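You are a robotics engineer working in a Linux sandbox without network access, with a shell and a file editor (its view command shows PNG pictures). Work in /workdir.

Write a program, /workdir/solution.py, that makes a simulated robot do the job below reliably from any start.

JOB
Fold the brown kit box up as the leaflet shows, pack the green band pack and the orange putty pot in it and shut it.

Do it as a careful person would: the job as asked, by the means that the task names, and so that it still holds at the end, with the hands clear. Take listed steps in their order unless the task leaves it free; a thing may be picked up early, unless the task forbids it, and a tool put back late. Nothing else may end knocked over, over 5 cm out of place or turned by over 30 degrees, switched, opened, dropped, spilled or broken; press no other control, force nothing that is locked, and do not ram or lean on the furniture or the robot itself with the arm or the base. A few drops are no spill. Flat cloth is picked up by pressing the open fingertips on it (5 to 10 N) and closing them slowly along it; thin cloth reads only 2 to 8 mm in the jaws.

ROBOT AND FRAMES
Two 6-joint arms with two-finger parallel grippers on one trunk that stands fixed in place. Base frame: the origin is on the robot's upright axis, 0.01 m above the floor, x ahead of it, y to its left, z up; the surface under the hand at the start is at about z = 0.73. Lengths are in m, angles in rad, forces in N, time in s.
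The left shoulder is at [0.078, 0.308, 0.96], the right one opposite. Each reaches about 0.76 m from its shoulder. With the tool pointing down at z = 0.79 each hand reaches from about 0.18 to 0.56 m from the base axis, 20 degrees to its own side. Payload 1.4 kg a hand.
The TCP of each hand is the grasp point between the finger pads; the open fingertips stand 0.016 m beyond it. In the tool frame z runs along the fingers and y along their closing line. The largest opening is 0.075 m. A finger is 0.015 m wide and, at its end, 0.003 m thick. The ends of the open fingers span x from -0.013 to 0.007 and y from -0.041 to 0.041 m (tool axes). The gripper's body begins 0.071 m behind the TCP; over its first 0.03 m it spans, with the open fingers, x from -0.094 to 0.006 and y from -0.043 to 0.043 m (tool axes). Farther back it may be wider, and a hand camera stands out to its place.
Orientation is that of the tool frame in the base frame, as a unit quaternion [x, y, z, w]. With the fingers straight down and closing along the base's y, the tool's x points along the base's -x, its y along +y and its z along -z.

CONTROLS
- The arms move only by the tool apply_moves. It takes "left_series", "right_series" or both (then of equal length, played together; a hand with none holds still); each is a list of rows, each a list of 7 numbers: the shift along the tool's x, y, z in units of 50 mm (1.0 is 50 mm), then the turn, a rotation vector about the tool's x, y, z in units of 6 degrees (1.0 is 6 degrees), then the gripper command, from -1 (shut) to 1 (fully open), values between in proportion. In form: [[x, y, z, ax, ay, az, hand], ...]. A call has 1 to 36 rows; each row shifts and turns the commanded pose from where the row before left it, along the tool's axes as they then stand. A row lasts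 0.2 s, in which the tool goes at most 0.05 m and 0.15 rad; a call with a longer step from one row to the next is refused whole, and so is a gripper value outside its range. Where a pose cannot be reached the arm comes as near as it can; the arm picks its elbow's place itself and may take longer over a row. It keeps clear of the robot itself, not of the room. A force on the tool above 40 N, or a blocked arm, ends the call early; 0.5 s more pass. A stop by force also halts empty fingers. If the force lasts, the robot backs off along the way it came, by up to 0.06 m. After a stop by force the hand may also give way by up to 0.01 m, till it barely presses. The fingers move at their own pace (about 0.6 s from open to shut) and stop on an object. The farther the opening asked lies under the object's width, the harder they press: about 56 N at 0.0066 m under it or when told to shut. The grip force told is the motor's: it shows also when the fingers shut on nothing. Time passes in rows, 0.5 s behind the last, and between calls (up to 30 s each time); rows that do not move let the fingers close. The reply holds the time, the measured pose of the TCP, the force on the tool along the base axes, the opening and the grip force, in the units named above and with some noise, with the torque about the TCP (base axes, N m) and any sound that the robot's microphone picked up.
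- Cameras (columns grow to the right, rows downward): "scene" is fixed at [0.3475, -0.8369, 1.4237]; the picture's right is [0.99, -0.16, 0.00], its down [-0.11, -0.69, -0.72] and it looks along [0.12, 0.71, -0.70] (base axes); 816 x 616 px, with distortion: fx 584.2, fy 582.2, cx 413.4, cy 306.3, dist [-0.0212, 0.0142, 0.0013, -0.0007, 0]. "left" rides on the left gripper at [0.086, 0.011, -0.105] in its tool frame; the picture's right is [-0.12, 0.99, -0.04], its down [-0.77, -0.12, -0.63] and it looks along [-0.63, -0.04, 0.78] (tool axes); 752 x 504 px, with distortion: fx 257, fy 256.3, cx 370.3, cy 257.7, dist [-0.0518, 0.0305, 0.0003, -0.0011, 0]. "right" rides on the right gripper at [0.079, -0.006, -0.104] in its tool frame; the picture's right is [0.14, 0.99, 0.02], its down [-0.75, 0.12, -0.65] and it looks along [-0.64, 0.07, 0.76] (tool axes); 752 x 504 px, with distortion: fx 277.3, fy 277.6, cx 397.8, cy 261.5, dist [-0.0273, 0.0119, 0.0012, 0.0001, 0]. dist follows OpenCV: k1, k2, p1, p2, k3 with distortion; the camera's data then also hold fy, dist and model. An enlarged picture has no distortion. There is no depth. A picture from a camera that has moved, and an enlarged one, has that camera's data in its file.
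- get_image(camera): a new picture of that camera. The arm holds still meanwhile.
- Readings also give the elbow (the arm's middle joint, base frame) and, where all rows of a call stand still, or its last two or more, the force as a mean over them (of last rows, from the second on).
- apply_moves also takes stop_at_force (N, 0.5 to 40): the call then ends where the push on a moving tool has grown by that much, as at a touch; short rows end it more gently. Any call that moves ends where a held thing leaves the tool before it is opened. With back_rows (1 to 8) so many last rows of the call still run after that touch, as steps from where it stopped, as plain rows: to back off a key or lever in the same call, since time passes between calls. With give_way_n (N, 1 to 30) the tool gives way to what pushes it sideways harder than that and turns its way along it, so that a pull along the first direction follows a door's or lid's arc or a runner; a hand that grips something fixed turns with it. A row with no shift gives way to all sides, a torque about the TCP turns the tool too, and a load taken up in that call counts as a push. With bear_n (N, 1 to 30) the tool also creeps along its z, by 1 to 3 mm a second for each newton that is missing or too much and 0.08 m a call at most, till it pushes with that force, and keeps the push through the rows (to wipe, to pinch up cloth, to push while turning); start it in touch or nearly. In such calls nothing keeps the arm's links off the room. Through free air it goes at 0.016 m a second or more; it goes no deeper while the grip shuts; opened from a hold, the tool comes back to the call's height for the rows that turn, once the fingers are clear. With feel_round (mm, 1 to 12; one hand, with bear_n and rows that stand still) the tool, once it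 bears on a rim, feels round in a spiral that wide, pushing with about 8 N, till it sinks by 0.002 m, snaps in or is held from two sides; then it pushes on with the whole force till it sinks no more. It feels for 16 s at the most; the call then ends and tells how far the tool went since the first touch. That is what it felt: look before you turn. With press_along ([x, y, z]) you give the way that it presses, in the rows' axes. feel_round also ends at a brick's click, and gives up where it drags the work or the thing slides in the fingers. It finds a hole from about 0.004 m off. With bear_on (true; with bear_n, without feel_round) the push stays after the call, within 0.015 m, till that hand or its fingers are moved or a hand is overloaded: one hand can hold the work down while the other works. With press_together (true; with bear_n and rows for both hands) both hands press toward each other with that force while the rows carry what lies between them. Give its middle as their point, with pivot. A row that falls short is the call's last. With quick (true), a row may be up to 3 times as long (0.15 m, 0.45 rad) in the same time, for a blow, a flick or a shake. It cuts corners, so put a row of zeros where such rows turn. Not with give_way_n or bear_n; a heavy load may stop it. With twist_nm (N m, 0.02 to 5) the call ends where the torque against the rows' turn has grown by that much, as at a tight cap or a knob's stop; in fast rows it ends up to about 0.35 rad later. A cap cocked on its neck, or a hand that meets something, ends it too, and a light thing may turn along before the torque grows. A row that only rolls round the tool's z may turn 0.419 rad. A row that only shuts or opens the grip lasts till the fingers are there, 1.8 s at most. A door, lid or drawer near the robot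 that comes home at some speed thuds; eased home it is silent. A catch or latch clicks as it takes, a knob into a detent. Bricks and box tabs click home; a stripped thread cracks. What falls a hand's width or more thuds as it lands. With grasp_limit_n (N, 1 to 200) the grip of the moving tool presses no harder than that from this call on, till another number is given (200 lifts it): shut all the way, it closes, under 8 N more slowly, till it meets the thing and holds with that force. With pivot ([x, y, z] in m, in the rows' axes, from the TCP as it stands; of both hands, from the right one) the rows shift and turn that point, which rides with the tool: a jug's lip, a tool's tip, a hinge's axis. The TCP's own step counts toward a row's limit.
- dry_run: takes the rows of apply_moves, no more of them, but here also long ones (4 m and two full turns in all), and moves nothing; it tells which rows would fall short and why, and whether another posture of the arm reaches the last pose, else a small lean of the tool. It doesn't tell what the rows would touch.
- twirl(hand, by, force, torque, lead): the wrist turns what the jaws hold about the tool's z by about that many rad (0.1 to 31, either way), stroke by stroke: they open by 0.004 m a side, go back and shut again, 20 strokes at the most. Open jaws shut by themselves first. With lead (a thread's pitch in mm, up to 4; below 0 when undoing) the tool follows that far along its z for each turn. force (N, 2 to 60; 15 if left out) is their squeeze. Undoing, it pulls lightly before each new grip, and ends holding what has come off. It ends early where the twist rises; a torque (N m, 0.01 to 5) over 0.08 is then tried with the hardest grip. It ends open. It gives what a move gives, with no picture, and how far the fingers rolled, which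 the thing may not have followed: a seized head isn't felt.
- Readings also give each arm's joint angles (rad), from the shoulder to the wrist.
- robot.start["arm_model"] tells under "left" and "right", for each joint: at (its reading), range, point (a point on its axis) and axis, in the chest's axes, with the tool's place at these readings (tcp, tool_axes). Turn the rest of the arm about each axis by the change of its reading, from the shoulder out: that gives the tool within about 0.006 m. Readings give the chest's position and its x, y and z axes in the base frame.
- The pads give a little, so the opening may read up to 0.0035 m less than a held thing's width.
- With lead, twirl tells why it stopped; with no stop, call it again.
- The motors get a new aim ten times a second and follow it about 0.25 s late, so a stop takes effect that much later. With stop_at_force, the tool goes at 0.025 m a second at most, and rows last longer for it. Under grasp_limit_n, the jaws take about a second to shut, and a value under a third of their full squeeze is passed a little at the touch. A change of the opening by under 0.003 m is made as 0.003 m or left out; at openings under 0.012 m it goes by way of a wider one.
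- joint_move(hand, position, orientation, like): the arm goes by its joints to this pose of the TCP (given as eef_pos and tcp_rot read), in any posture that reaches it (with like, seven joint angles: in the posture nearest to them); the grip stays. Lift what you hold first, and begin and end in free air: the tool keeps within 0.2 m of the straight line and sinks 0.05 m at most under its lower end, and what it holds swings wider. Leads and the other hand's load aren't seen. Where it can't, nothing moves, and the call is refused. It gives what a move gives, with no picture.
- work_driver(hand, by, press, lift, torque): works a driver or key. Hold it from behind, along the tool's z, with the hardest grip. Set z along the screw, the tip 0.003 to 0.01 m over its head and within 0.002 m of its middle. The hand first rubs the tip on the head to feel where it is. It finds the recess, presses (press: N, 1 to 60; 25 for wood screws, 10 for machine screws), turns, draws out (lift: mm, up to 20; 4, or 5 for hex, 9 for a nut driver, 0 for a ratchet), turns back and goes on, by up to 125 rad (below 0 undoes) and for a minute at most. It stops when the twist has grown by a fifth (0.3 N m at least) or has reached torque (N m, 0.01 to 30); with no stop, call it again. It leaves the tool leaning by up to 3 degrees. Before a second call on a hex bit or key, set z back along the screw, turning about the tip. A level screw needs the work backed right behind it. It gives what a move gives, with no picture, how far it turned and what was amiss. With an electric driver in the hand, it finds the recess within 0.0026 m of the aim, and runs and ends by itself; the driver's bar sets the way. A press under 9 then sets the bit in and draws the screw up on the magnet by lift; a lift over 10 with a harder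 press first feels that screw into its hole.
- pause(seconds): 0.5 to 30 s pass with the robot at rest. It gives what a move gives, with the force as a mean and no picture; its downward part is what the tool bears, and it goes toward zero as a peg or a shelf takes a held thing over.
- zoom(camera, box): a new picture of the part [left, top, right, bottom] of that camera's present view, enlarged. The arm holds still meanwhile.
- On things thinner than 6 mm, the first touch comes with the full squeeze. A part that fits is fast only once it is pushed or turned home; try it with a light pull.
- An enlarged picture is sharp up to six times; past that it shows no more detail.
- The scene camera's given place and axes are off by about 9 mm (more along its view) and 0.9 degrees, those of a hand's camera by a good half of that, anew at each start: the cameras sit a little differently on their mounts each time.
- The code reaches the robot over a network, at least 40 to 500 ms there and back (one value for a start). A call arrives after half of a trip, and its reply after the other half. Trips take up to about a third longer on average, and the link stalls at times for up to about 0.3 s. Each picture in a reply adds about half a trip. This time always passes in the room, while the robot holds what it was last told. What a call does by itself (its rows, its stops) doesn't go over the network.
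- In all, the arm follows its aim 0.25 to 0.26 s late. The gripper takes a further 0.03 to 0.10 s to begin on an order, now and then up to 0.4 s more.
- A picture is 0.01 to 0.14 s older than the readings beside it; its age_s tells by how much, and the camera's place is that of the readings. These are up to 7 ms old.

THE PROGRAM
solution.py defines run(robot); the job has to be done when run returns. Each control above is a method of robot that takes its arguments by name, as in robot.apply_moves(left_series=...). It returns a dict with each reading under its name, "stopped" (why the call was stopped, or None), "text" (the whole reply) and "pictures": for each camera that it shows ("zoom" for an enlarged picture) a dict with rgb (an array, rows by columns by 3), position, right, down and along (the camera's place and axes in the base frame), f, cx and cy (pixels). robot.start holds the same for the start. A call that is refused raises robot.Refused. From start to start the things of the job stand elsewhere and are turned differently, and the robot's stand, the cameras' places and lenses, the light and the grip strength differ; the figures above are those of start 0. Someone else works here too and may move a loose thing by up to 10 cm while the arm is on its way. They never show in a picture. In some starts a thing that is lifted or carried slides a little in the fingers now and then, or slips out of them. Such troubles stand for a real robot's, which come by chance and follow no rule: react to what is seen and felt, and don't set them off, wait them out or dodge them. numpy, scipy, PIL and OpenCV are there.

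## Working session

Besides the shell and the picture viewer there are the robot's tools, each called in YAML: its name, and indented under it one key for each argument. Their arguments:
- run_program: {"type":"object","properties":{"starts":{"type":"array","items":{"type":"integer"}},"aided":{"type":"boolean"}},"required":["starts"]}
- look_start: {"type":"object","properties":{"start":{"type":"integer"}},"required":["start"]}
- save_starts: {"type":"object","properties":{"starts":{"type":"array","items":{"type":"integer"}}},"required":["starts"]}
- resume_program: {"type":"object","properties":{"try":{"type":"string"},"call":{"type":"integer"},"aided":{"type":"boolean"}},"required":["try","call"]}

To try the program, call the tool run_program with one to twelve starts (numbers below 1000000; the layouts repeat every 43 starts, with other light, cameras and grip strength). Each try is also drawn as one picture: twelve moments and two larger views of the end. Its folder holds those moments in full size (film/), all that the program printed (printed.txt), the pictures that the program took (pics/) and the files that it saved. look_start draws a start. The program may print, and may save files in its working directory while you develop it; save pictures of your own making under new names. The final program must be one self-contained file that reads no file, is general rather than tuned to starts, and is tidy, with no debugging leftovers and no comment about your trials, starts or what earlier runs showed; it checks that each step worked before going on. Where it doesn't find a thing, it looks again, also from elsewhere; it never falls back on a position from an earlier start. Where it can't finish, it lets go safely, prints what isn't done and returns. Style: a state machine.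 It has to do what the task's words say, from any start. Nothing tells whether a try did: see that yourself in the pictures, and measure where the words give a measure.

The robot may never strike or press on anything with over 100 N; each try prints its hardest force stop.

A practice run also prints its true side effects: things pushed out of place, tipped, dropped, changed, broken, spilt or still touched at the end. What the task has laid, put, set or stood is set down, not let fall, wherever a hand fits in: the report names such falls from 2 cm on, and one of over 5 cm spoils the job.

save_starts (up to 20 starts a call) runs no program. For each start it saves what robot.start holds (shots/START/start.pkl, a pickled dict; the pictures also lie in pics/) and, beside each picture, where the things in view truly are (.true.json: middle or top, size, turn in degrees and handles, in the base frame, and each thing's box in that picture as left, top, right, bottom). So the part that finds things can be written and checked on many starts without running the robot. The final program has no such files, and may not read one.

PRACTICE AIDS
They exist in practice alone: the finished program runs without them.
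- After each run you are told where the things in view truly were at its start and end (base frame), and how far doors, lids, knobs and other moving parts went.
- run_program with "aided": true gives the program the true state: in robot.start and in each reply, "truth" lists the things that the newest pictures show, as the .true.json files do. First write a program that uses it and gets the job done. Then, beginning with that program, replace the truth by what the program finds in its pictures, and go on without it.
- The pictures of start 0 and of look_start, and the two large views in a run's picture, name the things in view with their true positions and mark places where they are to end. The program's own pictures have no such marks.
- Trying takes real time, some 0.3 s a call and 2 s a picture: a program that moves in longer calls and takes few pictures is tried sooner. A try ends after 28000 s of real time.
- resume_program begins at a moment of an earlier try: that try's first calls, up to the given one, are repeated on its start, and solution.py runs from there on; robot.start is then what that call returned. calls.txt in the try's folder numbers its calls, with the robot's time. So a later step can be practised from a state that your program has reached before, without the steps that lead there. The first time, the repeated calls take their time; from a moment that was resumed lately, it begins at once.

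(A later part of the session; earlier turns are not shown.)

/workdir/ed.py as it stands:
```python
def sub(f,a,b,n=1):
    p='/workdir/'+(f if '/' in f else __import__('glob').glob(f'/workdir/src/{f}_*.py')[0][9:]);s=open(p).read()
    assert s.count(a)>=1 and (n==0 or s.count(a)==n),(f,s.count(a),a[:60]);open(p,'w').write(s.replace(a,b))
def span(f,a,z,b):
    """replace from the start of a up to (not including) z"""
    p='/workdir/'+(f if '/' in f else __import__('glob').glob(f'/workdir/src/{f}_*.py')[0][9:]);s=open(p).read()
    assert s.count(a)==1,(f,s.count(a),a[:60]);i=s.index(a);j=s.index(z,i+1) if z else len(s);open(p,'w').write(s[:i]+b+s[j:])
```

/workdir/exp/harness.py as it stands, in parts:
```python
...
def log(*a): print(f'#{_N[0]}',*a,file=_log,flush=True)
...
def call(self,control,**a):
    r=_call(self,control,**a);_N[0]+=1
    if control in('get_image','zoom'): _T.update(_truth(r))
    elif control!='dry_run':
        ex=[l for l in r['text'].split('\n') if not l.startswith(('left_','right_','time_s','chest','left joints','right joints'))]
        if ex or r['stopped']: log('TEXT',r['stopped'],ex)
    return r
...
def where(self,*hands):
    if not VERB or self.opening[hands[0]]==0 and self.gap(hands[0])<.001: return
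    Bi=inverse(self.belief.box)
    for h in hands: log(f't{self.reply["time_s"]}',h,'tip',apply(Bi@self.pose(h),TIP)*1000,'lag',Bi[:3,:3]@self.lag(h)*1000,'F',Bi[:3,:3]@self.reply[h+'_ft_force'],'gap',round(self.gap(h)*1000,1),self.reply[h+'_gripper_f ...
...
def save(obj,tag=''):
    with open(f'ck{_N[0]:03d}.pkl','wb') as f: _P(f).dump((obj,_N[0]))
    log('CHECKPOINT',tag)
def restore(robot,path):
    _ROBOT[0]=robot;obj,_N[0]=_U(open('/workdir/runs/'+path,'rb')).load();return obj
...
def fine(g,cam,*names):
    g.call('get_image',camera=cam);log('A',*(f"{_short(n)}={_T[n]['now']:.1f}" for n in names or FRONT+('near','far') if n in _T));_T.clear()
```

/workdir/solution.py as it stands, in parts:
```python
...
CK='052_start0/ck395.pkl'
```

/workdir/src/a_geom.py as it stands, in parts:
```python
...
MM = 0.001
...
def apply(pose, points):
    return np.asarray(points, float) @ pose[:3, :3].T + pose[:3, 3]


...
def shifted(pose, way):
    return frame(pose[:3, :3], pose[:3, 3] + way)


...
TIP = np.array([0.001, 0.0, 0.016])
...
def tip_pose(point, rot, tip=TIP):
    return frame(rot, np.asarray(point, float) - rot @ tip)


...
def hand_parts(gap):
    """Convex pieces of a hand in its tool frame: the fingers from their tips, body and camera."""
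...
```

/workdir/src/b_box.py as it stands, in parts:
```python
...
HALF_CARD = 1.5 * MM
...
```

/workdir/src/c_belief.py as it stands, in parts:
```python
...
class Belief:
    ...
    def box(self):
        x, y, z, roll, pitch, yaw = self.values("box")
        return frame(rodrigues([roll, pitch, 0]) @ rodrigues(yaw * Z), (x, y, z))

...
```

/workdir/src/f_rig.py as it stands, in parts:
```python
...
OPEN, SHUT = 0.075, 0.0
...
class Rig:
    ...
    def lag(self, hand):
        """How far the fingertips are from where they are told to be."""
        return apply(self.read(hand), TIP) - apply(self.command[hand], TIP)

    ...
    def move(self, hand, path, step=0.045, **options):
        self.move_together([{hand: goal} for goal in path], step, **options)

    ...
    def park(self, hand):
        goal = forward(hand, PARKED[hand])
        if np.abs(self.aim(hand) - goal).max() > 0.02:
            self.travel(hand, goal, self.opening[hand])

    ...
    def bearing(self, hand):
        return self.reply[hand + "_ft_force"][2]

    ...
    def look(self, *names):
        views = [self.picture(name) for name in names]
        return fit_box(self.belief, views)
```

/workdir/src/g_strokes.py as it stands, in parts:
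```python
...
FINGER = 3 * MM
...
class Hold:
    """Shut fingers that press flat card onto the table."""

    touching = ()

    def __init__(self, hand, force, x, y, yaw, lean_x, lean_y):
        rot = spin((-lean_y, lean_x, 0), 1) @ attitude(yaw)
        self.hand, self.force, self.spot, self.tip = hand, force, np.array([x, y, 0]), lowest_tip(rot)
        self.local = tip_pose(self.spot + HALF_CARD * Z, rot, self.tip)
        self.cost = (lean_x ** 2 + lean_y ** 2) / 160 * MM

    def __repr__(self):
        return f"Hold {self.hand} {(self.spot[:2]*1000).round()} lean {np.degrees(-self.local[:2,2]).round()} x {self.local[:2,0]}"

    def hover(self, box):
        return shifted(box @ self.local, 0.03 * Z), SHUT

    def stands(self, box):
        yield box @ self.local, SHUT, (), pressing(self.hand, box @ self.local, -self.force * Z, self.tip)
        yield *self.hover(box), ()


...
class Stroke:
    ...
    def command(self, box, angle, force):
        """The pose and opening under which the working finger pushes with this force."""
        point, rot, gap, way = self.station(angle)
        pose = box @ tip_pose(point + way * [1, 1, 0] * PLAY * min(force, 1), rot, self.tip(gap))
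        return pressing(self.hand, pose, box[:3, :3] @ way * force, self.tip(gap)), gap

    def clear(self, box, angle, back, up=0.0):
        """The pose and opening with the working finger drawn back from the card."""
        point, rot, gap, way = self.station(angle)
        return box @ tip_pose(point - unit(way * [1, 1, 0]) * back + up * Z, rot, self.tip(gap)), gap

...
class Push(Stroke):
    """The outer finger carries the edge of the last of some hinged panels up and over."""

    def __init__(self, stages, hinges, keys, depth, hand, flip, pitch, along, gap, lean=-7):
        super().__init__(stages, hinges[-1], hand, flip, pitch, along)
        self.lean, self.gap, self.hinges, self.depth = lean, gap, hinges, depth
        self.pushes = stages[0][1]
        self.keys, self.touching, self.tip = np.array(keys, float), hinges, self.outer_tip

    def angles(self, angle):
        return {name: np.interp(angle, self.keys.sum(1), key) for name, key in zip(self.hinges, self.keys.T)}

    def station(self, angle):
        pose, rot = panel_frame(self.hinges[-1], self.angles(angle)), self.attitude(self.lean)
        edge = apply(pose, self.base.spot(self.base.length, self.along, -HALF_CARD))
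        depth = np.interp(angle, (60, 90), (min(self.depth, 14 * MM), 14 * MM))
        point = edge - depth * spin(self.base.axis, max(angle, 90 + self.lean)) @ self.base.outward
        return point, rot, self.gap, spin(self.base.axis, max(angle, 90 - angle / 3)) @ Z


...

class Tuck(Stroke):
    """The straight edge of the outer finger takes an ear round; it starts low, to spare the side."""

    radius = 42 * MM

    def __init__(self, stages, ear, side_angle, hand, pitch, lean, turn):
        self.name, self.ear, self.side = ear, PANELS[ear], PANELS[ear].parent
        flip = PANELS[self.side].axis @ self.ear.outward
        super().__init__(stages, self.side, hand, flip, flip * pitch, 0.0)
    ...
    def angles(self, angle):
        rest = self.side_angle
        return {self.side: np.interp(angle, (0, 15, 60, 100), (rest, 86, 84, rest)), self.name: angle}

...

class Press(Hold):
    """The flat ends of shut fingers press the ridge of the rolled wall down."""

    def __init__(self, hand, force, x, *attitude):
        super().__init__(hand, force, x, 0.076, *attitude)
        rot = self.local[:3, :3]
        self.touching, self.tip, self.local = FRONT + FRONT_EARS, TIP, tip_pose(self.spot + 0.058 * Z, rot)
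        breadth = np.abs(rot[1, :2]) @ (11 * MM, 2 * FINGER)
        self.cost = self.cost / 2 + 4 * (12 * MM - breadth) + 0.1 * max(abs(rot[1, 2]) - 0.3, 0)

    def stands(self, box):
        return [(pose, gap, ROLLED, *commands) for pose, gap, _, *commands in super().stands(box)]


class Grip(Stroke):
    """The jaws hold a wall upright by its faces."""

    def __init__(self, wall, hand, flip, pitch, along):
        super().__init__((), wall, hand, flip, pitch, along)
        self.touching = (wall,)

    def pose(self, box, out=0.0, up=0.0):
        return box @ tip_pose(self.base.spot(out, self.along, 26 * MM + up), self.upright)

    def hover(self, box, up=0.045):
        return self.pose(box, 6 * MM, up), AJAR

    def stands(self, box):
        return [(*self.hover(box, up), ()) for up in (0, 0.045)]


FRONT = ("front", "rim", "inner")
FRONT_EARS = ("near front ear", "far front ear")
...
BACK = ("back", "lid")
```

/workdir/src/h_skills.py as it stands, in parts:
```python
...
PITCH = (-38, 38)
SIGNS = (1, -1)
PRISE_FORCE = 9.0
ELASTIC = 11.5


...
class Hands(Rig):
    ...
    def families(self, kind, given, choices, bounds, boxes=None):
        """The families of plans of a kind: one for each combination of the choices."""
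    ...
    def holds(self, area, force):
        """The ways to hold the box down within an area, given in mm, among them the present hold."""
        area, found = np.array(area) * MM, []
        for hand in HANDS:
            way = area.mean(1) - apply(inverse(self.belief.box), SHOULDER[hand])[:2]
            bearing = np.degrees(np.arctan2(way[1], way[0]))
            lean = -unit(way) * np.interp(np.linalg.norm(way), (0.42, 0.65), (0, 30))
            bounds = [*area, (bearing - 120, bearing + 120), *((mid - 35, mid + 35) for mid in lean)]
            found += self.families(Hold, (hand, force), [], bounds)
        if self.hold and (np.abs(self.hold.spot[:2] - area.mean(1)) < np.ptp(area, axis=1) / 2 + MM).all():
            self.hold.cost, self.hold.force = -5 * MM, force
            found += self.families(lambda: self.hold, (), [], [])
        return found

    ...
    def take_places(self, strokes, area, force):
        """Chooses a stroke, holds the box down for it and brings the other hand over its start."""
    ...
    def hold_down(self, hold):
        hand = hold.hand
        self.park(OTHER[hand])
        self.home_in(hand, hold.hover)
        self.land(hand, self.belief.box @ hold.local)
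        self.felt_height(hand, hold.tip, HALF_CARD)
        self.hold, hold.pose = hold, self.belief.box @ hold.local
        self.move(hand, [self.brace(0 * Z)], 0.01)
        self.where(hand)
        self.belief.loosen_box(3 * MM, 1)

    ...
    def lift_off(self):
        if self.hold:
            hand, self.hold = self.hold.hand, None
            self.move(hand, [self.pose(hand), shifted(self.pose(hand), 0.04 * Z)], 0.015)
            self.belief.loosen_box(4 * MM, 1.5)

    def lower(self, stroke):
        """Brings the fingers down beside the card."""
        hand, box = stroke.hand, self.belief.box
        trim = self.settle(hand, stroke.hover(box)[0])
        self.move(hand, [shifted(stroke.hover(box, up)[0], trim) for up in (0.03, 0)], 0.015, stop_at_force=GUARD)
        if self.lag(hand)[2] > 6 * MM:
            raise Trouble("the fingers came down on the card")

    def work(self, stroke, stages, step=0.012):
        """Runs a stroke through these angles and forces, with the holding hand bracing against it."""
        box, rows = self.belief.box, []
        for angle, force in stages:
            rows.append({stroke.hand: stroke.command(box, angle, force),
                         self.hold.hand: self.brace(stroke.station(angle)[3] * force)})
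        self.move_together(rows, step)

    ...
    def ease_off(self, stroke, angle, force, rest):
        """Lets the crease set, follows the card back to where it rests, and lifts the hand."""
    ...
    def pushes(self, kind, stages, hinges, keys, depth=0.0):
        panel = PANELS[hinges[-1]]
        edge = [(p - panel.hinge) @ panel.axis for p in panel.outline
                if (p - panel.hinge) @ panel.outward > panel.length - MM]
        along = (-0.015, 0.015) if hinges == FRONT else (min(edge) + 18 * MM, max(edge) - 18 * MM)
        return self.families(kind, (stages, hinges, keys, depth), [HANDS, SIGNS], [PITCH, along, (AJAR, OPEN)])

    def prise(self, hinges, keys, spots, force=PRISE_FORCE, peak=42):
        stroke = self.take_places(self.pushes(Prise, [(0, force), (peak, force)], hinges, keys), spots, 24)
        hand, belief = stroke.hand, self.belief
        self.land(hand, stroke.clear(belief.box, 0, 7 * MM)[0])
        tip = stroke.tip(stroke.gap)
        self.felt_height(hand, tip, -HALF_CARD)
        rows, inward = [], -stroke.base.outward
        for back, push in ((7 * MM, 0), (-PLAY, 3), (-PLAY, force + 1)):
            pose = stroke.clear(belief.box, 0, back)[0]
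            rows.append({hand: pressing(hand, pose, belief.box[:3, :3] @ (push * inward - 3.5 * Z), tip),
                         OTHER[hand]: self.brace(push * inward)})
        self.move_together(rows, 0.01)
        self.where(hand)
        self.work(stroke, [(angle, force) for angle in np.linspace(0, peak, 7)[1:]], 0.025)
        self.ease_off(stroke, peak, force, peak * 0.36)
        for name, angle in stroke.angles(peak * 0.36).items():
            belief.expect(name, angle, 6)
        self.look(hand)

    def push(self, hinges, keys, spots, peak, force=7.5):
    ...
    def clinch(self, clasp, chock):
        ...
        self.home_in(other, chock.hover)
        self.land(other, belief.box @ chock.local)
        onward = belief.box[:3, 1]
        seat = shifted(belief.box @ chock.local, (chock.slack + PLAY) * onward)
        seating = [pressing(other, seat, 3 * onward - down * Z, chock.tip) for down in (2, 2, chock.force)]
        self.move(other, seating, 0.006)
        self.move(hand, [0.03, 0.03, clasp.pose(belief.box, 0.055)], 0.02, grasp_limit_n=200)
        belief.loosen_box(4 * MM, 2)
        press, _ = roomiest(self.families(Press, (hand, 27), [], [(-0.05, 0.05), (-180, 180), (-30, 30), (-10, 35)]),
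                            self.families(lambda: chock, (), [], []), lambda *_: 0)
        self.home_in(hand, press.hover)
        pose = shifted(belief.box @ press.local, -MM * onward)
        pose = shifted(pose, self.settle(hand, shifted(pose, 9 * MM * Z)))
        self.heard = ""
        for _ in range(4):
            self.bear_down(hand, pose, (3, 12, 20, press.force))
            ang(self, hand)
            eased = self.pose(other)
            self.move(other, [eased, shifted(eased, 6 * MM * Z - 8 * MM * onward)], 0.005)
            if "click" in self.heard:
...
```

resume_program:
  try: "052_start0"
  call: 395
  aided: true

```text
start 0: the program ran to its end; ended at 787 s after 80 calls; force stops 0; side effects: kit box lid is still touched; picture: runs/053_start0/film.png
truly, at the start (base frame, m): brown kit box middle [0.387, -0.178, 0.732], turned -168.0 degrees; green band pack middle [0.556, 0.026, 0.749], turned 94.0 degrees; brown kit box inside top [0.388, -0.18, 0.733], turned -168.0 degrees; orange putty pot middle [0.591, -0.101, 0.752], turned 96.0 degrees; blue lead middle [0.452, 0.393, 0.743]; brown kit box right side middle [0.272, -0.202, 0.732], turned to -0.0 degrees (shut 90.0, open 0.0); red lead middle [0.452, 0.361, 0.743]; brown kit box back wall middle [0.409, -0.284, 0.732], turned to 0.0 degrees (shut 90.0, open 0.0); brown kit box right back ear middle [0.294, -0.307, 0.732], turned to -0.0 degrees (shut 90.0, open 0.0); black lead middle [0.453, 0.33, 0.743]; brown kit box front wall middle [0.366, -0.072, 0.732], turned to 0.1 degrees (shut 90.0, open 0.0); brown kit box right front ear middle [0.25, -0.097, 0.732], turned to 0.1 degrees (shut 90.0, open 0.0); blue plug middle [0.223, 0.39, 0.747], turned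 90.0 degrees; red plug middle [0.224, 0.359, 0.747], turned -88.0 degrees; yellow lead middle [0.453, 0.299, 0.743]; brown kit box wall top middle [0.36, -0.043, 0.732], turned to 0.0 degrees (shut 90.0, open 0.0)
truly, at the end (base frame, m): brown kit box middle [0.389, -0.011, 0.732], turned -179.0 degrees; green band pack middle [0.556, 0.026, 0.749], turned 94.0 degrees; brown kit box inside top [0.389, -0.013, 0.733], turned -179.0 degrees; orange putty pot middle [0.591, -0.101, 0.752], turned 96.0 degrees; brown kit box lid middle [0.393, -0.222, 0.732], turned to 0.0 degrees (shut 90.0, open 0.0); brown kit box left lid wing middle [0.478, -0.224, 0.752], turned to 94.9 degrees (shut 90.0, open 0.0); brown kit box right lid wing middle [0.286, -0.227, 0.732], turned to 0.1 degrees (shut 90.0, open 0.0); brown kit box back wall middle [0.391, -0.119, 0.732], turned to -0.0 degrees (shut 90.0, open 0.0); brown kit box right back ear middle [0.327, -0.099, 0.758], turned to 72.6 degrees (shut 90.0, open 0.0); brown kit box lid flap middle [0.395, -0.32, 0.732], turned to 0.3 degrees (shut 90.0, open 0.0); brown kit box left back ear middle [0.455, -0.097, 0.759], turned to 71.7 degrees (shut 90.0, open 0.0); brown kit box right side middle [0.297, -0.013, 0.758], turned to 89.2 degrees (shut 90.0, open 0.0); brown kit box left side middle [0.481, -0.009, 0.758], turned to 89.1 degrees (shut 90.0, open 0.0); kit goods board middle [0.57, -0.02, 0.735], turned -80.0 degrees; brown kit box right front ear middle [0.325, 0.066, 0.759], turned to 89.6 degrees (shut 90.0, open 0.0); brown kit box inner wall middle [0.387, 0.064, 0.759], turned to 91.4 degrees (shut 90.0, open 0.0)
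truly, parts that move: brown kit box right side turns from 90 (shut) to 0 (open) degrees: -0 at the start, -0 to 89.3 on the way, 89.2 at the end; brown kit box back wall turns from 90 (shut) to 0 (open) degrees: 0 at the start, 0 to 0 on the way, -0 at the end; brown kit box right back ear turns from 90 (shut) to 0 (open) degrees: -0 at the start, -0 to 72.6 on the way, 72.6 at the end; brown kit box front wall turns from 90 (shut) to 0 (open) degrees: 0.1 at the start, 0.1 to 90 on the way, 89.5 at the end; brown kit box right front ear turns from 90 (shut) to 0 (open) degrees: 0.1 at the start, 0.1 to 89.6 on the way, 89.6 at the end; brown kit box wall top turns from 90 (shut) to 0 (open) degrees: 0 at the start, 0 to 87.9 on the way, 87.8 at the end; brown kit box inner wall turns from 90 (shut) to 0 (open) degrees: 110.1 at the start, 91.4 to 111 on the way, 91.4 at the end; brown kit box left side turns from 90 (shut) to 0 (open) degrees: 88.3 at the start, 88.3 to 89.1 on the way, 89.1 at the end
```

```bash
cd /workdir && ./L
```

```text
/workdir/runs/053_start0
#397 TEXT None ['heard: click, click']
#400 fit l82/82 box [380 -148 735] 10.3 d [-13 -3 3] -1 front=90/90 rim=88/88 inner=91/91 near=89/89 nfe=90/90 nbe=73/73 far=89/89 ffe=82 fbe=72/72
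#400 roomiest 19.7 0 Grip right near at-0 f1 p-2 g0
#404 fit r84/92 box [385 -145 735] 10.7 d [-8 0 3] 0 
#406 fit r85/120 box [384 -146 735] 10.8 d [-9 -1 3] 0 
#407 t664.2 right tip [-90.7 0.4 25.7] lag [0.8 0.5 -0.3] F [-2.9 -1.9 2.7] gap 5.3 0.1 tilt [0.1 -2.2]
#410 fit r77/97 s284/296 box [378 -5 735] 1.0 d [-10 5 3] 0 ffe=90/90
#410 CHECKPOINT 
#410 roomiest 14.7 5 Prise right far wing at3 f1 p11 g43 Hold left [-46 -211] lean [-13 9] x [-0.7 -0.7]
#415 fit l202/213 box [378 -10 735] 0.9 d [-10 -0 3] 0 
#425 fit r88/89 box [377 -11 736] 1.0 d [-11 -1 4] 0 
#430 t713.4 right tip [118.7 -209.2 1.7] lag [0 -2.1 4] F [-6.7 -1.3 6.5] gap 43.7 0.0 tilt [7.2 -10.3]
#431 t716.1 right tip [103.6 -210.4 0.8] lag [65.3 4.4 -3.9] F [8.4 1.4 3] gap 44.8 5.6 tilt [7.8 -10.5]
#433 t722.7 right tip [95.5 -209.8 30.1] lag [53.5 4.9 -2.7] F [12.7 -0.1 2.2] gap 44.5 5.6 tilt [7.6 -10.2] fw=40.1
#437 fit r88/91 box [377 -13 736] 1.0 d [-11 -3 4] 0 fw=15~2/15
#437 CHECKPOINT 
#437 roomiest 16.9 11 Push right far wing at6 f1 p-2 g47 Hold left [-42 -181] lean [-9 25] x [0.6 0.8]
#442 fit l114/115 box [377 -11 736] 1.3 d [-11 -1 4] 0 
#451 fit r94/95 box [377 -12 736] 1.3 d [-12 -1 4] 0 
#455 t768.9 right tip [80 -219.7 32.1] lag [24.2 1.8 -2.8] F [9.3 1.1 -1.1] gap 47.1 2.3 tilt [7.8 1.1] fw=65.1
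#457 drive 76 75 2.7 2 fw=76.7 | 91 89 2.8 3 fw=89.2 | 105 112 3.0 3 fw=112.7 | 128 130 2.3 2 fw=128.9 | 146 148 2.1 2 fw=145.5 | 164 162 1.9 1 fw=158.0 | 165 165 2.1 2 fw=160.6
#471 t783.3 right tip [32.5 -219.8 12.9] lag [4.5 3.6 1.8] F [-3.4 -1 4.7] gap 46.7 0.5 tilt [7.4 1.3] 
#475 fit r97/98 box [375 -13 736] 1.3 d [-14 -2 4] 0 fw=95/95
#475 CHECKPOINT 
```

```bash
cd /workdir && cat > exp/e17.py <<'E'
def main(robot):
    g=restore(robot,CK);h='left';o='right';b=g.belief;g.call('pause',seconds=.5);yy=b.box[:3,1]
    globals()['VERB']=0
    sp=((-65,65),(-230,-160));K=[(0,),(180,)]
    for n,p in(('near wing',165),('flap',178)):
        g.prise((n,),K,sp,8);save(g)
        g.push((n,),K,sp,p,6);save(g)
E
./mk exp/e17.py 053_start0/ck475.pkl
```

```text
(no output)
```

resume_program:
  try: "053_start0"
  call: 475
  aided: true

```text
start 0: the program ran to its end; ended at 950 s after 105 calls; force stops 0; side effects: kit box lid is still touched; picture: runs/054_start0/film.png
truly, at the start (base frame, m): brown kit box middle [0.387, -0.178, 0.732], turned -168.0 degrees; green band pack middle [0.556, 0.026, 0.749], turned 94.0 degrees; brown kit box inside top [0.388, -0.18, 0.733], turned -168.0 degrees; orange putty pot middle [0.591, -0.101, 0.752], turned 96.0 degrees; blue lead middle [0.452, 0.393, 0.743]; brown kit box right side middle [0.272, -0.202, 0.732], turned to -0.0 degrees (shut 90.0, open 0.0); red lead middle [0.452, 0.361, 0.743]; brown kit box back wall middle [0.409, -0.284, 0.732], turned to 0.0 degrees (shut 90.0, open 0.0); brown kit box right back ear middle [0.294, -0.307, 0.732], turned to -0.0 degrees (shut 90.0, open 0.0); black lead middle [0.453, 0.33, 0.743]; brown kit box front wall middle [0.366, -0.072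, 0.732], turned to 0.1 degrees (shut 90.0, open 0.0); brown kit box right front ear middle [0.25, -0.097, 0.732], turned to 0.1 degrees (shut 90.0, open 0.0); blue plug middle [0.223, 0.39, 0.747], turned 90.0 degrees; red plug middle [0.224, 0.359, 0.747], turned -88.0 degrees; yellow lead middle [0.453, 0.299, 0.743]; brown kit box wall top middle [0.36, -0.043, 0.732], turned to 0.0 degrees (shut 90.0, open 0.0)
truly, at the end (base frame, m): brown kit box middle [0.384, -0.008, 0.732], turned -177.0 degrees; green band pack middle [0.556, 0.026, 0.749], turned 94.0 degrees; brown kit box inside top [0.384, -0.01, 0.733], turned -177.0 degrees; orange putty pot middle [0.591, -0.101, 0.752], turned 96.0 degrees; brown kit box back wall middle [0.39, -0.116, 0.732], turned to -0.0 degrees (shut 90.0, open 0.0); brown kit box lid middle [0.396, -0.219, 0.732], turned to 0.0 degrees (shut 90.0, open 0.0); brown kit box lid flap middle [0.4, -0.29, 0.753], turned to 103.7 degrees (shut 90.0, open 0.0); brown kit box right lid wing middle [0.312, -0.227, 0.752], turned to 95.4 degrees (shut 90.0, open 0.0); brown kit box right back ear middle [0.325, -0.098, 0.759], turned to 72.5 degrees (shut 90.0, open 0.0); brown kit box left back ear middle [0.453, -0.092, 0.759], turned to 71.7 degrees (shut 90.0, open 0.0); brown kit box left lid wing middle [0.482, -0.217, 0.752], turned to 94.9 degrees (shut 90.0, open 0.0); brown kit box right side middle [0.293, -0.013, 0.758], turned to 89.2 degrees (shut 90.0, open 0.0); brown kit box left side middle [0.476, -0.003, 0.758], turned to 89.1 degrees (shut 90.0, open 0.0); brown kit box inner wall middle [0.38, 0.067, 0.759], turned to 91.5 degrees (shut 90.0, open 0.0); brown kit box right front ear middle [0.317, 0.067, 0.759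], turned to 89.6 degrees (shut 90.0, open 0.0); brown kit box wall top middle [0.38, 0.07, 0.785], turned to 87.7 degrees (shut 90.0, open 0.0)
truly, parts that move: brown kit box right side turns from 90 (shut) to 0 (open) degrees: -0 at the start, -0 to 89.3 on the way, 89.2 at the end; brown kit box back wall turns from 90 (shut) to 0 (open) degrees: 0 at the start, 0 to 0 on the way, -0 at the end; brown kit box right back ear turns from 90 (shut) to 0 (open) degrees: -0 at the start, -0 to 72.6 on the way, 72.5 at the end; brown kit box front wall turns from 90 (shut) to 0 (open) degrees: 0.1 at the start, 0.1 to 89.9 on the way, 89.5 at the end; brown kit box right front ear turns from 90 (shut) to 0 (open) degrees: 0.1 at the start, 0.1 to 89.6 on the way, 89.6 at the end; brown kit box wall top turns from 90 (shut) to 0 (open) degrees: 0 at the start, 0 to 87.9 on the way, 87.7 at the end; brown kit box inner wall turns from 90 (shut) to 0 (open) degrees: 109 at the start, 91.4 to 109 on the way, 91.5 at the end; brown kit box left side turns from 90 (shut) to 0 (open) degrees: 88.4 at the start, 88.4 to 89.1 on the way, 89.1 at the end
```

```bash
cd /workdir && ./L
```

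```text
/workdir/runs/054_start0
#476 roomiest 14.4 19 Prise right near wing at-17 f-1 p-24 g74 Hold left [4 -191] lean [-15 23] x [-1 0.1]
#480 fit l124/128 box [374 -13 735] 2.0 d [-15 -3 3] 1 front=90 rim=88 inner=91/91 near=89/89 nfe=90 nbe=73/72 far=89/89 ffe=90 fbe=72/72 fw=95/95
#492 fit r103/104 box [378 -14 735] 1.4 d [-12 -1 3] 0  nw=32.6
#502 fit r105/106 box [372 -10 735] 3.5 d [-13 -1 3] 0 nw=15~3/14
#502 CHECKPOINT 
#502 roomiest 9.2 19 Push right near wing at-33 f-1 p-29 g54 Hold left [4 -191] lean [-15 23] x [-1 0.1]
#504 fit r110/112 box [372 -11 736] 3.6 d [-13 -2 4] 1  nw=58.2
#510 drive 76 76 2.7 3 | 92 91 2.7 2 | 107 109 2.8 1 | 125 125 2.6 1 | 141 141 2.6 2 | 157 159 2.6 2 | 165 164 2.4 2 nw=162.5
#521 fit r104/105 box [373 -11 736] 3.4 d [-12 -2 4] 0 nw=95/95
#521 CHECKPOINT 
#521 roomiest 18.7 -5 Prise right flap at-3 f-1 p4 g41 Hold left [4 -191] lean [-15 23] x [-1 0.1]
#523 fit r68/69 box [369 -12 736] 3.9 d [-16 -3 4] 1  flap=37.3
#535 fit r66/68 box [371 -12 736] 3.5 d [-14 -3 4] 1 flap=14/14
#535 CHECKPOINT 
#535 roomiest 6.5 19 Push right flap at9 f-1 p6 g40 Hold left [-36 -160] lean [-16 16] x [-0.9 -0.2]
#539 fit l186/193 box [371 -13 736] 3.3 d [-13 -5 4] 0 
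#549 fit r103/107 box [370 -10 736] 3.7 d [-14 -2 4] 1  flap=60.4
#555 drive 76 74 2.7 1 | 90 91 2.9 2 | 107 102 2.8 1 | 118 119 3.3 1 | 135 135 3.2 1 | 151 150 3.2 2 | 166 166 3.3 2 | 178 174 3.3 2 | 178 175 3.7 2 | 178 175 4.0 2 | 178 175 4.3 2 | 178 174 4.6 2 | 178 175 5.0 1 | 178 175 5.3 2 | 178 175 5.6 2 | 178 175 5.9 2 | 178 175 6.2 2 | 178 175 6.5 2 | 178 175 6.8 2 | 178 175 7.1 1 | 178 176 7.4 1 flap=172.0
#580 fit r87/89 box [370 -10 736] 3.4 d [-14 -2 4] 0 flap=104/104
#580 CHECKPOINT 
```

```bash
cd /workdir && python3 - <<'E'
from ed import *
sub('g','''up and over."""

''','''up and over."""

    deepest = 14 * MM

''')
sub('g','(min(self.depth, 14 * MM), 14 * MM))','(min(self.depth, self.deepest), self.deepest))')
sub('g','class Tuck(Stroke):','''class Swing(Push):
    """A push on the lid, which takes the back wall along."""

    deepest = 25 * MM

    def __init__(self, *numbers):
        super().__init__(*numbers)
        self.touching = (*BACK, "flap")


class Tuck(Stroke):''')
sub('g','class Grip(Stroke):','''class Stop(Hold):
    """Shut fingers stand on the table before the front wall."""

    def __init__(self, hand, force, x, *attitude):
        super().__init__(hand, force, x, 0.1, *attitude)
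        fingers = apply(self.local, hand_parts(SHUT)[:2])
        self.touching = FRONT + FRONT_EARS
        self.local = shifted(self.local, (85 * MM - fingers[:, :4, 1].min()) * Y - 2 * HALF_CARD * Z)
        self.cost = self.cost / 3 + 3 * max(fingers[:, :4, 1].min() - fingers[..., 1].min(), 0)


class Grip(Stroke):''')
E
cat > exp/e17.py <<'E'
def main(robot):
    g=restore(robot,CK);h='left';o='right';b=g.belief;g.call('pause',seconds=.5);yy=b.box[:3,1]
    sp=((-65,65),(40,58));K=[(0,),(180,)]
    _f=g.families
    def fam(kind,*a,**k):
        def mk(*x):
            p=kind(*x)
            if isinstance(p,Prise): p.touching=(*BACK,'flap')
            return p
        return _f(mk,*a,**k)
    g.families=fam
    g.prise(('lid',),K,sp,3,25);del g.families;save(g)
    now=[b.angles[n] for n in BACK];keys=[now,(now[0],52),(20,45),(90,42),(90,90)];st=sum(now)
    stages=[(st,3),(50,2),(90,1),(130,1)]
    s=g.take_places(g.pushes(Swing,stages,BACK,keys,.018),sp,18);g.lower(s)
    for a0,a1 in((st,45),(45,65),(65,90),(90,115),(115,128)):
        g.work(s,[(a,np.interp(a,(35,60),(2.5,.7))) for a in np.linspace(a0,a1,6)],.02);g.where(o);fine(g,'scene','back','lid','flap','near wing','far wing','near back ear')
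    g.ease_off(s,128,.7,75);g.look('scene');save(g)
E
./mk exp/e17.py 054_start0/ck580.pkl
```

```text
(no output)
```

resume_program:
  try: "054_start0"
  call: 580
  aided: true

```text
start 0: the program ran to its end; ended at 994 s after 29 calls; force stops 0; side effects: kit box is still touched; picture: runs/055_start0/film.png
truly, at the start (base frame, m): brown kit box middle [0.387, -0.178, 0.732], turned -168.0 degrees; green band pack middle [0.556, 0.026, 0.749], turned 94.0 degrees; brown kit box inside top [0.388, -0.18, 0.733], turned -168.0 degrees; orange putty pot middle [0.591, -0.101, 0.752], turned 96.0 degrees; blue lead middle [0.452, 0.393, 0.743]; brown kit box right side middle [0.272, -0.202, 0.732], turned to -0.0 degrees (shut 90.0, open 0.0); red lead middle [0.452, 0.361, 0.743]; brown kit box back wall middle [0.409, -0.284, 0.732], turned to 0.0 degrees (shut 90.0, open 0.0); brown kit box right back ear middle [0.294, -0.307, 0.732], turned to -0.0 degrees (shut 90.0, open 0.0); black lead middle [0.453, 0.33, 0.743]; brown kit box front wall middle [0.366, -0.072, 0.732], turned to 0.1 degrees (shut 90.0, open 0.0); brown kit box right front ear middle [0.25, -0.097, 0.732], turned to 0.1 degrees (shut 90.0, open 0.0); blue plug middle [0.223, 0.39, 0.747], turned 90.0 degrees; red plug middle [0.224, 0.359, 0.747], turned -88.0 degrees; yellow lead middle [0.453, 0.299, 0.743]; brown kit box wall top middle [0.36, -0.043, 0.732], turned to 0.0 degrees (shut 90.0, open 0.0)
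truly, at the end (base frame, m): brown kit box middle [0.384, -0.007, 0.732], turned -177.0 degrees; green band pack middle [0.556, 0.026, 0.749], turned 94.0 degrees; brown kit box inside top [0.384, -0.009, 0.733], turned -177.0 degrees; orange putty pot middle [0.591, -0.101, 0.752], turned 96.0 degrees; brown kit box inner wall middle [0.38, 0.067, 0.759], turned to 91.5 degrees (shut 90.0, open 0.0); brown kit box front wall middle [0.379, 0.074, 0.758], turned to 89.5 degrees (shut 90.0, open 0.0); brown kit box wall top middle [0.38, 0.071, 0.785], turned to 87.7 degrees (shut 90.0, open 0.0); brown kit box lid flap middle [0.4, -0.289, 0.753], turned to 103.6 degrees (shut 90.0, open 0.0); brown kit box right front ear middle [0.317, 0.068, 0.759], turned to 89.6 degrees (shut 90.0, open 0.0); brown kit box right side middle [0.292, -0.012, 0.758], turned to 89.1 degrees (shut 90.0, open 0.0); brown kit box left front ear middle [0.442, 0.075, 0.759], turned to 89.6 degrees (shut 90.0, open 0.0); brown kit box lid middle [0.396, -0.218, 0.732], turned to 0.0 degrees (shut 90.0, open 0.0); brown kit box right lid wing middle [0.311, -0.226, 0.752], turned to 95.3 degrees (shut 90.0, open 0.0); brown kit box left side middle [0.476, -0.002, 0.758], turned to 89.1 degrees (shut 90.0, open 0.0); brown kit box right back ear middle [0.325, -0.098, 0.759], turned to 72.5 degrees (shut 90.0, open 0.0); brown kit box left lid wing middle [0.481, -0.217, 0.752], turned to 94.9 degrees (shut 90.0, open 0.0)
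truly, parts that move: brown kit box right side turns from 90 (shut) to 0 (open) degrees: -0 at the start, -0 to 89.2 on the way, 89.1 at the end; brown kit box back wall turns from 90 (shut) to 0 (open) degrees: 0 at the start, 0 to 0 on the way, 0 at the end; brown kit box right back ear turns from 90 (shut) to 0 (open) degrees: -0 at the start, -0 to 72.6 on the way, 72.5 at the end; brown kit box front wall turns from 90 (shut) to 0 (open) degrees: 0.1 at the start, 0.1 to 89.5 on the way, 89.5 at the end; brown kit box right front ear turns from 90 (shut) to 0 (open) degrees: 0.1 at the start, 0.1 to 89.6 on the way, 89.6 at the end; brown kit box wall top turns from 90 (shut) to 0 (open) degrees: 0 at the start, 0 to 87.8 on the way, 87.7 at the end; brown kit box lid turns from 90 (shut) to 0 (open) degrees: 0 at the start, 0 to 11.7 on the way, 0 at the end; brown kit box left lid wing turns from 90 (shut) to 0 (open) degrees: 94.9 at the start, 94.9 to 94.9 on the way, 94.9 at the end
```

```bash
cd /workdir && ./L
```

```text
/workdir/runs/055_start0
#581 roomiest 18.4 2 Prise right lid at22 f-1 p-0 g42 Hold left [-23 40] lean [-6 -9] x [-0.9 0.3]
#585 fit l168/185 box [371 -8 736] 1.9 d [-13 -1 4] -1 front=90/90 rim=88/88 inner=91/92 flap=104 near=89/89 nfe=90/90 nbe=73/72 nw=95 far=89/89 ffe=90/90 fbe=72/72 fw=95
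#595 fit r157/161 box [370 -8 736] 3.5 d [-14 -1 4] 1 
#597 fit r156/159 box [368 -8 736] 3.6 d [-16 -1 4] 1 
#602 t981.4 right tip [-21.3 -275.3 0.2] lag [0.1 -2.8 3.6] F [-2.3 -0 7.2] gap 42.2 0.3 tilt [0.4 -6.4]
#603 t983.1 right tip [-20.6 -265.2 0.8] lag [-0.9 -19.1 -0.9] F [-4.3 -6.4 2.8] gap 42.6 3.0 tilt [0.4 -6.8]
#605 t989.7 right tip [-20.3 -253.7 62.9] lag [1.3 -17.1 -4.3] F [-0 -5.4 -1.1] gap 42.6 3.4 tilt [0.3 -6.3] lid=11.7
#609 fit r158/166 box [370 -9 736] 3.3 d [-14 -2 4] 0 lid=1/0
#609 CHECKPOINT 
#609 WHY (np.float64(-31.8), [(8, Swing right lid at4 f-1 p7 g64), (-32, Hold left [-15 40] lean [-32 10] x [-0.2 -1])])
#609 Traceback (most recent call last): >run:1699 >main:1733 >take_places:1401 >roomiest:893
<run_path>.Trouble: the hands have no room for the next step
```

```bash
cd /workdir && python3 - <<'E'
from ed import *
span('g','class Stop(Hold):','class Grip','')
sub('g','''    touching = ()

    def __init__(self, hand, force, x, y, yaw''','''    touching = ()
    height = HALF_CARD

    def __init__(self, hand, force, x, y, yaw''')
sub('g','self.spot + HALF_CARD * Z, rot, self.tip','self.spot + self.height * Z, rot, self.tip')
span('g','class Press(Hold):','class Grip','''class Press(Hold):
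    """The flat ends of shut fingers press on the ridge of the rolled wall."""

    height = 54.5 * MM

    def __init__(self, hand, force, x, y, *attitude):
        super().__init__(hand, force, x, y, *attitude)
        rot = self.local[:3, :3]
        self.touching, self.tip, self.local = FRONT + FRONT_EARS, TIP, tip_pose(self.spot + self.height * Z, rot)
        breadth = np.abs(rot[1, :2]) @ (11 * MM, 2 * FINGER)
        self.cost = self.cost / 2 + 4 * (12 * MM - breadth) + 0.1 * max(abs(rot[1, 2]) - 0.3, 0)


''')
sub('h','found += self.families(Hold, (hand, force), [], bounds)','found += self.families(kind, (hand, force), [], bounds)')
sub('h','area, found = np.array(area) * MM, []','kind, area, found = Press if area == RIDGE else Hold, np.array(area) * MM, []')
sub('h','ELASTIC = 11.5','ELASTIC = 11.5\nRIDGE = ((-70, 70), (77, 77))')
sub('h','hold.tip, HALF_CARD)','hold.tip, hold.height)')
sub('h','self.families(Press, (hand, 27), [], [(-0.05, 0.05), (-180','self.families(Press, (hand, 27), [], [(-0.05, 0.05), (0.075, 0.075), (-180')
sub('h','shifted(belief.box @ press.local, -MM * onward)','shifted(belief.box @ press.local, 3 * MM * Z)')
sub('g','''    deepest = 25 * MM

    def __init__(self, *numbers):
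        super().__init__(*numbers)
        self.touching = (*BACK, "flap")
''','''    deepest = 25 * MM
''')
sub('g','self.keys, self.touching, self.tip = np.array(keys, float), hinges, self.outer_tip','''self.keys, self.tip = np.array(keys, float), self.outer_tip
        self.touching = (*BACK, "flap") if hinges == BACK else hinges''')
span('h','    def prise(self','        hand, belief = stroke','''    def prise(self, hinges, keys, spots, force=PRISE_FORCE, peak=42):
        stages = [(angle, force / (1 + angle / 15) if hinges == BACK else force) for angle in np.linspace(0, peak, 7)]
        stroke = self.take_places(self.pushes(Prise, stages[::6], hinges, keys), spots, 18 if hinges == BACK else 24)
''')
sub('h','[(angle, force) for angle in np.linspace(0, peak, 7)[1:]], 0.025)\n        self.ease_off(stroke, peak, force, peak','stages[1:], 0.025)\n        self.ease_off(stroke, *stages[-1], peak')
E
cat > exp/e17.py <<'E'
def main(robot):
    g=restore(robot,CK);h='left';o='right';b=g.belief;g.call('pause',seconds=.5);yy=b.box[:3,1]
    N=('back','lid','flap','near wing','far wing','near back ear')
    g.prise(BACK,[(0,0),(10,12),(30,22),(90,22)],RIDGE,3,58);save(g)
    now=[b.angles[n] for n in BACK];keys=[now,(38,22),(90,15),(90,90)];st=sum(now)
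    stages=[(st,1.5),(50,1),(90,1),(112,1)]
    s=g.take_places(g.pushes(Swing,stages,BACK,keys,.018),RIDGE,18);g.lower(s)
    for a0,a1 in((st,45),(45,65),(65,90),(90,112)):
        g.work(s,[(a,np.interp(a,(20,50),(1.5,.7))) for a in np.linspace(a0,a1,6)],.02);g.where(o);fine(g,o,*N)
    g.ease_off(s,112,.7,58);g.look('scene');save(g)
    now=[b.angles[n] for n in BACK];keys=[now,(90,20),(90,90)];st=sum(now)
    stages=[(st,1),(90,1),(125,1)]
    s=g.take_places(g.families(Swing,(stages,BACK,keys,.018),[['right'],SIGNS],[PITCH,(-.02,.02),(0,0),(0,0)]),RIDGE,18);g.lower(s)
    g.work(s,[(a,.7) for a in np.linspace(st,125,10)],.02);g.where(o);fine(g,o,*N)
    g.lift_off();g.park(h);save(g)
    for a0,a1 in((125,140),(140,155),(155,165),(165,172),(172,180)):
        g.move(o,[s.command(b.box,a,.7) for a in np.linspace(a0,a1,4)],.012);log(g.lag(o)*1000,g.bearing(o));fine(g,o,*N)
    g.move(o,[s.command(b.box,180,10)],.012);g.call('pause',seconds=4);log(g.lag(o)*1000,g.bearing(o));fine(g,o,*N)
    g.move(o,[s.clear(b.box,180,0,up) for up in(0,.06)],.012);fine(g,o,*N);g.park(o);g.call('pause',seconds=20);fine(g,'scene',*N)
E
./mk exp/e17.py 054_start0/ck580.pkl
```

```text
(no output)
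```

resume_program:
  try: "054_start0"
  call: 580
  aided: true

```text
start 0: the program ran to its end; ended at 1023 s after 44 calls; force stops 0; side effects: kit box roll is still touched; kit box lid is still touched; picture: runs/056_start0/film.png
truly, at the start (base frame, m): brown kit box middle [0.387, -0.178, 0.732], turned -168.0 degrees; green band pack middle [0.556, 0.026, 0.749], turned 94.0 degrees; brown kit box inside top [0.388, -0.18, 0.733], turned -168.0 degrees; orange putty pot middle [0.591, -0.101, 0.752], turned 96.0 degrees; blue lead middle [0.452, 0.393, 0.743]; brown kit box right side middle [0.272, -0.202, 0.732], turned to -0.0 degrees (shut 90.0, open 0.0); red lead middle [0.452, 0.361, 0.743]; brown kit box back wall middle [0.409, -0.284, 0.732], turned to 0.0 degrees (shut 90.0, open 0.0); brown kit box right back ear middle [0.294, -0.307, 0.732], turned to -0.0 degrees (shut 90.0, open 0.0); black lead middle [0.453, 0.33, 0.743]; brown kit box front wall middle [0.366, -0.072, 0.732], turned to 0.1 degrees (shut 90.0, open 0.0); brown kit box right front ear middle [0.25, -0.097, 0.732], turned to 0.1 degrees (shut 90.0, open 0.0); blue plug middle [0.223, 0.39, 0.747], turned 90.0 degrees; red plug middle [0.224, 0.359, 0.747], turned -88.0 degrees; yellow lead middle [0.453, 0.299, 0.743]; brown kit box wall top middle [0.36, -0.043, 0.732], turned to 0.0 degrees (shut 90.0, open 0.0)
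truly, at the end (base frame, m): brown kit box middle [0.384, -0.008, 0.732], turned -177.0 degrees; green band pack middle [0.556, 0.026, 0.749], turned 94.0 degrees; brown kit box inside top [0.384, -0.009, 0.733], turned -177.0 degrees; orange putty pot middle [0.591, -0.101, 0.752], turned 96.0 degrees; brown kit box lid flap middle [0.4, -0.289, 0.756], turned to 103.3 degrees (shut 90.0, open 0.0); brown kit box left front ear middle [0.442, 0.074, 0.759], turned to 89.6 degrees (shut 90.0, open 0.0); brown kit box wall top middle [0.38, 0.071, 0.785], turned to 87.7 degrees (shut 90.0, open 0.0); brown kit box lid middle [0.396, -0.218, 0.733], turned to 1.7 degrees (shut 90.0, open 0.0); brown kit box right lid wing middle [0.311, -0.226, 0.754], turned to 95.3 degrees (shut 90.0, open 0.0); brown kit box inner wall middle [0.38, 0.067, 0.759], turned to 91.5 degrees (shut 90.0, open 0.0); brown kit box front wall middle [0.379, 0.074, 0.758], turned to 89.5 degrees (shut 90.0, open 0.0); brown kit box left side middle [0.476, -0.002, 0.759], turned to 89.1 degrees (shut 90.0, open 0.0); brown kit box left lid wing middle [0.481, -0.217, 0.754], turned to 94.9 degrees (shut 90.0, open 0.0); suction unit middle [0.324, 0.179, 0.789], turned -179.0 degrees; kit goods board middle [0.57, -0.02, 0.735], turned -80.0 degrees; brown kit box back wall middle [0.39, -0.116, 0.732], turned to -0.7 degrees (shut 90.0, open 0.0)
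truly, parts that move: brown kit box right side turns from 90 (shut) to 0 (open) degrees: -0 at the start, -0 to 89.2 on the way, 89.2 at the end; brown kit box back wall turns from 90 (shut) to 0 (open) degrees: 0 at the start, -0.7 to 0 on the way, -0.7 at the end; brown kit box right back ear turns from 90 (shut) to 0 (open) degrees: -0 at the start, -0 to 72.5 on the way, 72.5 at the end; brown kit box front wall turns from 90 (shut) to 0 (open) degrees: 0.1 at the start, 0.1 to 90.5 on the way, 89.5 at the end; brown kit box right front ear turns from 90 (shut) to 0 (open) degrees: 0.1 at the start, 0.1 to 90.1 on the way, 89.6 at the end; brown kit box wall top turns from 90 (shut) to 0 (open) degrees: 0 at the start, 0 to 87.8 on the way, 87.7 at the end; brown kit box lid turns from 90 (shut) to 0 (open) degrees: 0 at the start, 0 to 4.7 on the way, 1.7 at the end; brown kit box lid flap turns from 90 (shut) to 0 (open) degrees: 103.7 at the start, 103.3 to 103.7 on the way, 103.3 at the end
```

```bash
cd /workdir && ./L
```

```text
/workdir/runs/056_start0
#581 roomiest 18.7 -2 Prise right lid at5 f-1 p6 g42 Hold left [-5 77] lean [-3 -2] x [-0.4 0.9]
#585 fit l124/143 box [373 -8 736] 3.1 d [-11 -1 4] 0 front=90/90 rim=88/88 inner=91/92 flap=104 near=89/89 nfe=90/90 nbe=73/72 nw=95 far=89/89 ffe=90 fbe=72/72 fw=95
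#595 fit r117/121 box [370 -9 736] 3.2 d [-14 -2 4] 0 
#600 t980.8 right tip [0.3 -274.3 0.6] lag [-0.7 -2.4 3.2] F [-3.8 -0.6 10.3] gap 42.2 0.0 tilt [-5.4 -6.3]
#601 t982.4 right tip [0.5 -266.3 1.6] lag [0.2 -20.9 -1.1] F [-1.7 -4.3 3.2] gap 42.2 1.1 tilt [-5.6 -6.4]
#603 t990.2 right tip [3.1 -183.1 159.6] lag [1.7 -1 -3.7] F [-0.5 -0.4 -2.6] gap 42.2 0.2 tilt [-5.7 -7.6] lid=4.7
#607 fit r120/131 box [370 -9 736] 3.0 d [-14 -1 4] 0 
#607 CHECKPOINT 
#607 roomiest 4.9 23 Swing right lid at37 f-1 p21 g42 Hold left [69 77] lean [13 9] x [0.1 1]
#611 fit l131/143 box [371 -8 736] 3.1 d [-13 0 4] 0 
#621 fit r153/161 box [370 -8 736] 3.4 d [-14 0 4] 0 
#624 TEXT stopped in row 3 (right hand): the force on the tool changed by as much as was asked; the commanded pose now lies on the row's line, as far along as the tool got ["stopped in row 3 (right hand): the force on the tool changed by as much as was asked; 
#624 Traceback (most recent call last): >run:1687 >main:1713 >lower:1422 >move:986 >move_together:983
<run_path>.Trouble: a move was cut short
```

```bash
cd /workdir && python3 - <<'E'
from ed import *
sub('h','force / (1 + angle / 15) if hinges','force * (1 - angle / 110) if hinges')
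sub('exp/e17.py','[(0,0),(10,12),(30,22),(90,22)],RIDGE,3,58)','[(0,0),(10,12),(30,25),(90,30)],RIDGE,4.5,55)')
sub('exp/e17.py','    now=[b.angles[n] for n in BACK];keys=[now,(38,22),(90,15),(90,90)];st=sum(now)','    now=[b.angles[n] for n in BACK];keys=[now,(38,30),(90,30),(90,90)];st=sum(now);assert st>8')
sub('exp/e17.py','112','122',0)
sub('exp/e17.py','(20,50),(1.5,.7)','(20,60),(3.5,1)')
sub('exp/e17.py','(90,20),','(90,30),')
E
./mk exp/e17.py 054_start0/ck580.pkl
```

```text
(no output)
```

resume_program:
  try: "054_start0"
  call: 580
  aided: true

```text
start 0: the program ran to its end; ended at 996 s after 27 calls; force stops 0; side effects: kit box roll is still touched; picture: runs/057_start0/film.png
truly, at the start (base frame, m): brown kit box middle [0.387, -0.178, 0.732], turned -168.0 degrees; green band pack middle [0.556, 0.026, 0.749], turned 94.0 degrees; brown kit box inside top [0.388, -0.18, 0.733], turned -168.0 degrees; orange putty pot middle [0.591, -0.101, 0.752], turned 96.0 degrees; blue lead middle [0.452, 0.393, 0.743]; brown kit box right side middle [0.272, -0.202, 0.732], turned to -0.0 degrees (shut 90.0, open 0.0); red lead middle [0.452, 0.361, 0.743]; brown kit box back wall middle [0.409, -0.284, 0.732], turned to 0.0 degrees (shut 90.0, open 0.0); brown kit box right back ear middle [0.294, -0.307, 0.732], turned to -0.0 degrees (shut 90.0, open 0.0); black lead middle [0.453, 0.33, 0.743]; brown kit box front wall middle [0.366, -0.072, 0.732], turned to 0.1 degrees (shut 90.0, open 0.0); brown kit box right front ear middle [0.25, -0.097, 0.732], turned to 0.1 degrees (shut 90.0, open 0.0); blue plug middle [0.223, 0.39, 0.747], turned 90.0 degrees; red plug middle [0.224, 0.359, 0.747], turned -88.0 degrees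; yellow lead middle [0.453, 0.299, 0.743]; brown kit box wall top middle [0.36, -0.043, 0.732], turned to 0.0 degrees (shut 90.0, open 0.0)
truly, at the end (base frame, m): brown kit box middle [0.384, -0.008, 0.732], turned -177.0 degrees; green band pack middle [0.556, 0.026, 0.749], turned 94.0 degrees; brown kit box inside top [0.384, -0.009, 0.733], turned -177.0 degrees; orange putty pot middle [0.591, -0.101, 0.752], turned 96.0 degrees; brown kit box wall top middle [0.38, 0.07, 0.785], turned to 87.8 degrees (shut 90.0, open 0.0); brown kit box inner wall middle [0.38, 0.067, 0.759], turned to 91.5 degrees (shut 90.0, open 0.0); brown kit box front wall middle [0.379, 0.074, 0.758], turned to 90.5 degrees (shut 90.0, open 0.0); brown kit box right front ear middle [0.317, 0.067, 0.759], turned to 90.0 degrees (shut 90.0, open 0.0); brown kit box lid flap middle [0.4, -0.285, 0.773], turned to 102.9 degrees (shut 90.0, open 0.0); brown kit box left front ear middle [0.442, 0.074, 0.759], turned to 90.7 degrees (shut 90.0, open 0.0); brown kit box lid middle [0.396, -0.218, 0.742], turned to 7.8 degrees (shut 90.0, open 0.0); brown kit box right side middle [0.292, -0.013, 0.758], turned to 89.2 degrees (shut 90.0, open 0.0); suction unit middle [0.324, 0.179, 0.789], turned -179.0 degrees; brown kit box right lid wing middle [0.311, -0.223, 0.763], turned to 95.3 degrees (shut 90.0, open 0.0); brown kit box left side middle [0.476, -0.002, 0.758], turned to 89.1 degrees (shut 90.0, open 0.0); brown kit box left lid wing middle [0.481, -0.214, 0.763], turned to 94.9 degrees (shut 90.0, open 0.0)
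truly, parts that move: brown kit box right side turns from 90 (shut) to 0 (open) degrees: -0 at the start, -0 to 89.2 on the way, 89.2 at the end; brown kit box back wall turns from 90 (shut) to 0 (open) degrees: 0 at the start, 0 to 0 on the way, -0 at the end; brown kit box right back ear turns from 90 (shut) to 0 (open) degrees: -0 at the start, -0 to 72.5 on the way, 72.5 at the end; brown kit box front wall turns from 90 (shut) to 0 (open) degrees: 0.1 at the start, 0.1 to 90.5 on the way, 90.5 at the end; brown kit box right front ear turns from 90 (shut) to 0 (open) degrees: 0.1 at the start, 0.1 to 90.1 on the way, 90 at the end; brown kit box wall top turns from 90 (shut) to 0 (open) degrees: 0 at the start, 0 to 87.8 on the way, 87.8 at the end; brown kit box lid turns from 90 (shut) to 0 (open) degrees: 0 at the start, 0 to 7.8 on the way, 7.8 at the end; brown kit box lid flap turns from 90 (shut) to 0 (open) degrees: 103.7 at the start, 102.9 to 103.7 on the way, 102.9 at the end
```

```bash
cd /workdir && ./L
```

```text
/workdir/runs/057_start0
#581 roomiest 18.6 -2 Prise right lid at8 f-1 p5 g42 Hold left [-8 77] lean [0 -1] x [0.5 0.9]
#585 fit l143/159 box [373 -8 736] 2.9 d [-11 -1 4] 0 front=90/90 rim=88/88 inner=91/92 flap=104 near=89/89 nfe=90/90 nbe=73/72 nw=95 far=89/89 ffe=90/90 fbe=72/72 fw=95
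#595 fit r124/127 box [371 -8 736] 3.4 d [-13 -1 4] 0 
#600 t982.5 right tip [-3.4 -273.8 0.7] lag [-0.2 -2.8 3.4] F [-1.4 -0.3 10.2] gap 42.2 0.1 tilt [-4.5 -6.4]
#601 t984.4 right tip [-3 -264.3 1.3] lag [0.1 -25.1 -2.5] F [2.5 -9.2 6.5] gap 42.6 3.1 tilt [-4.5 -6.8]
#603 t992.2 right tip [0.7 -188.4 150.3] lag [1.7 -3.5 -4] F [1.1 -0.9 -1.6] gap 42.2 0.1 tilt [-4.8 -8.8] lid=7.8
#607 fit r122/133 box [370 -10 736] 3.1 d [-14 -2 4] 0 
#607 CHECKPOINT 
#607 Traceback (most recent call last): >run:1687 >main:1711
AssertionError
```

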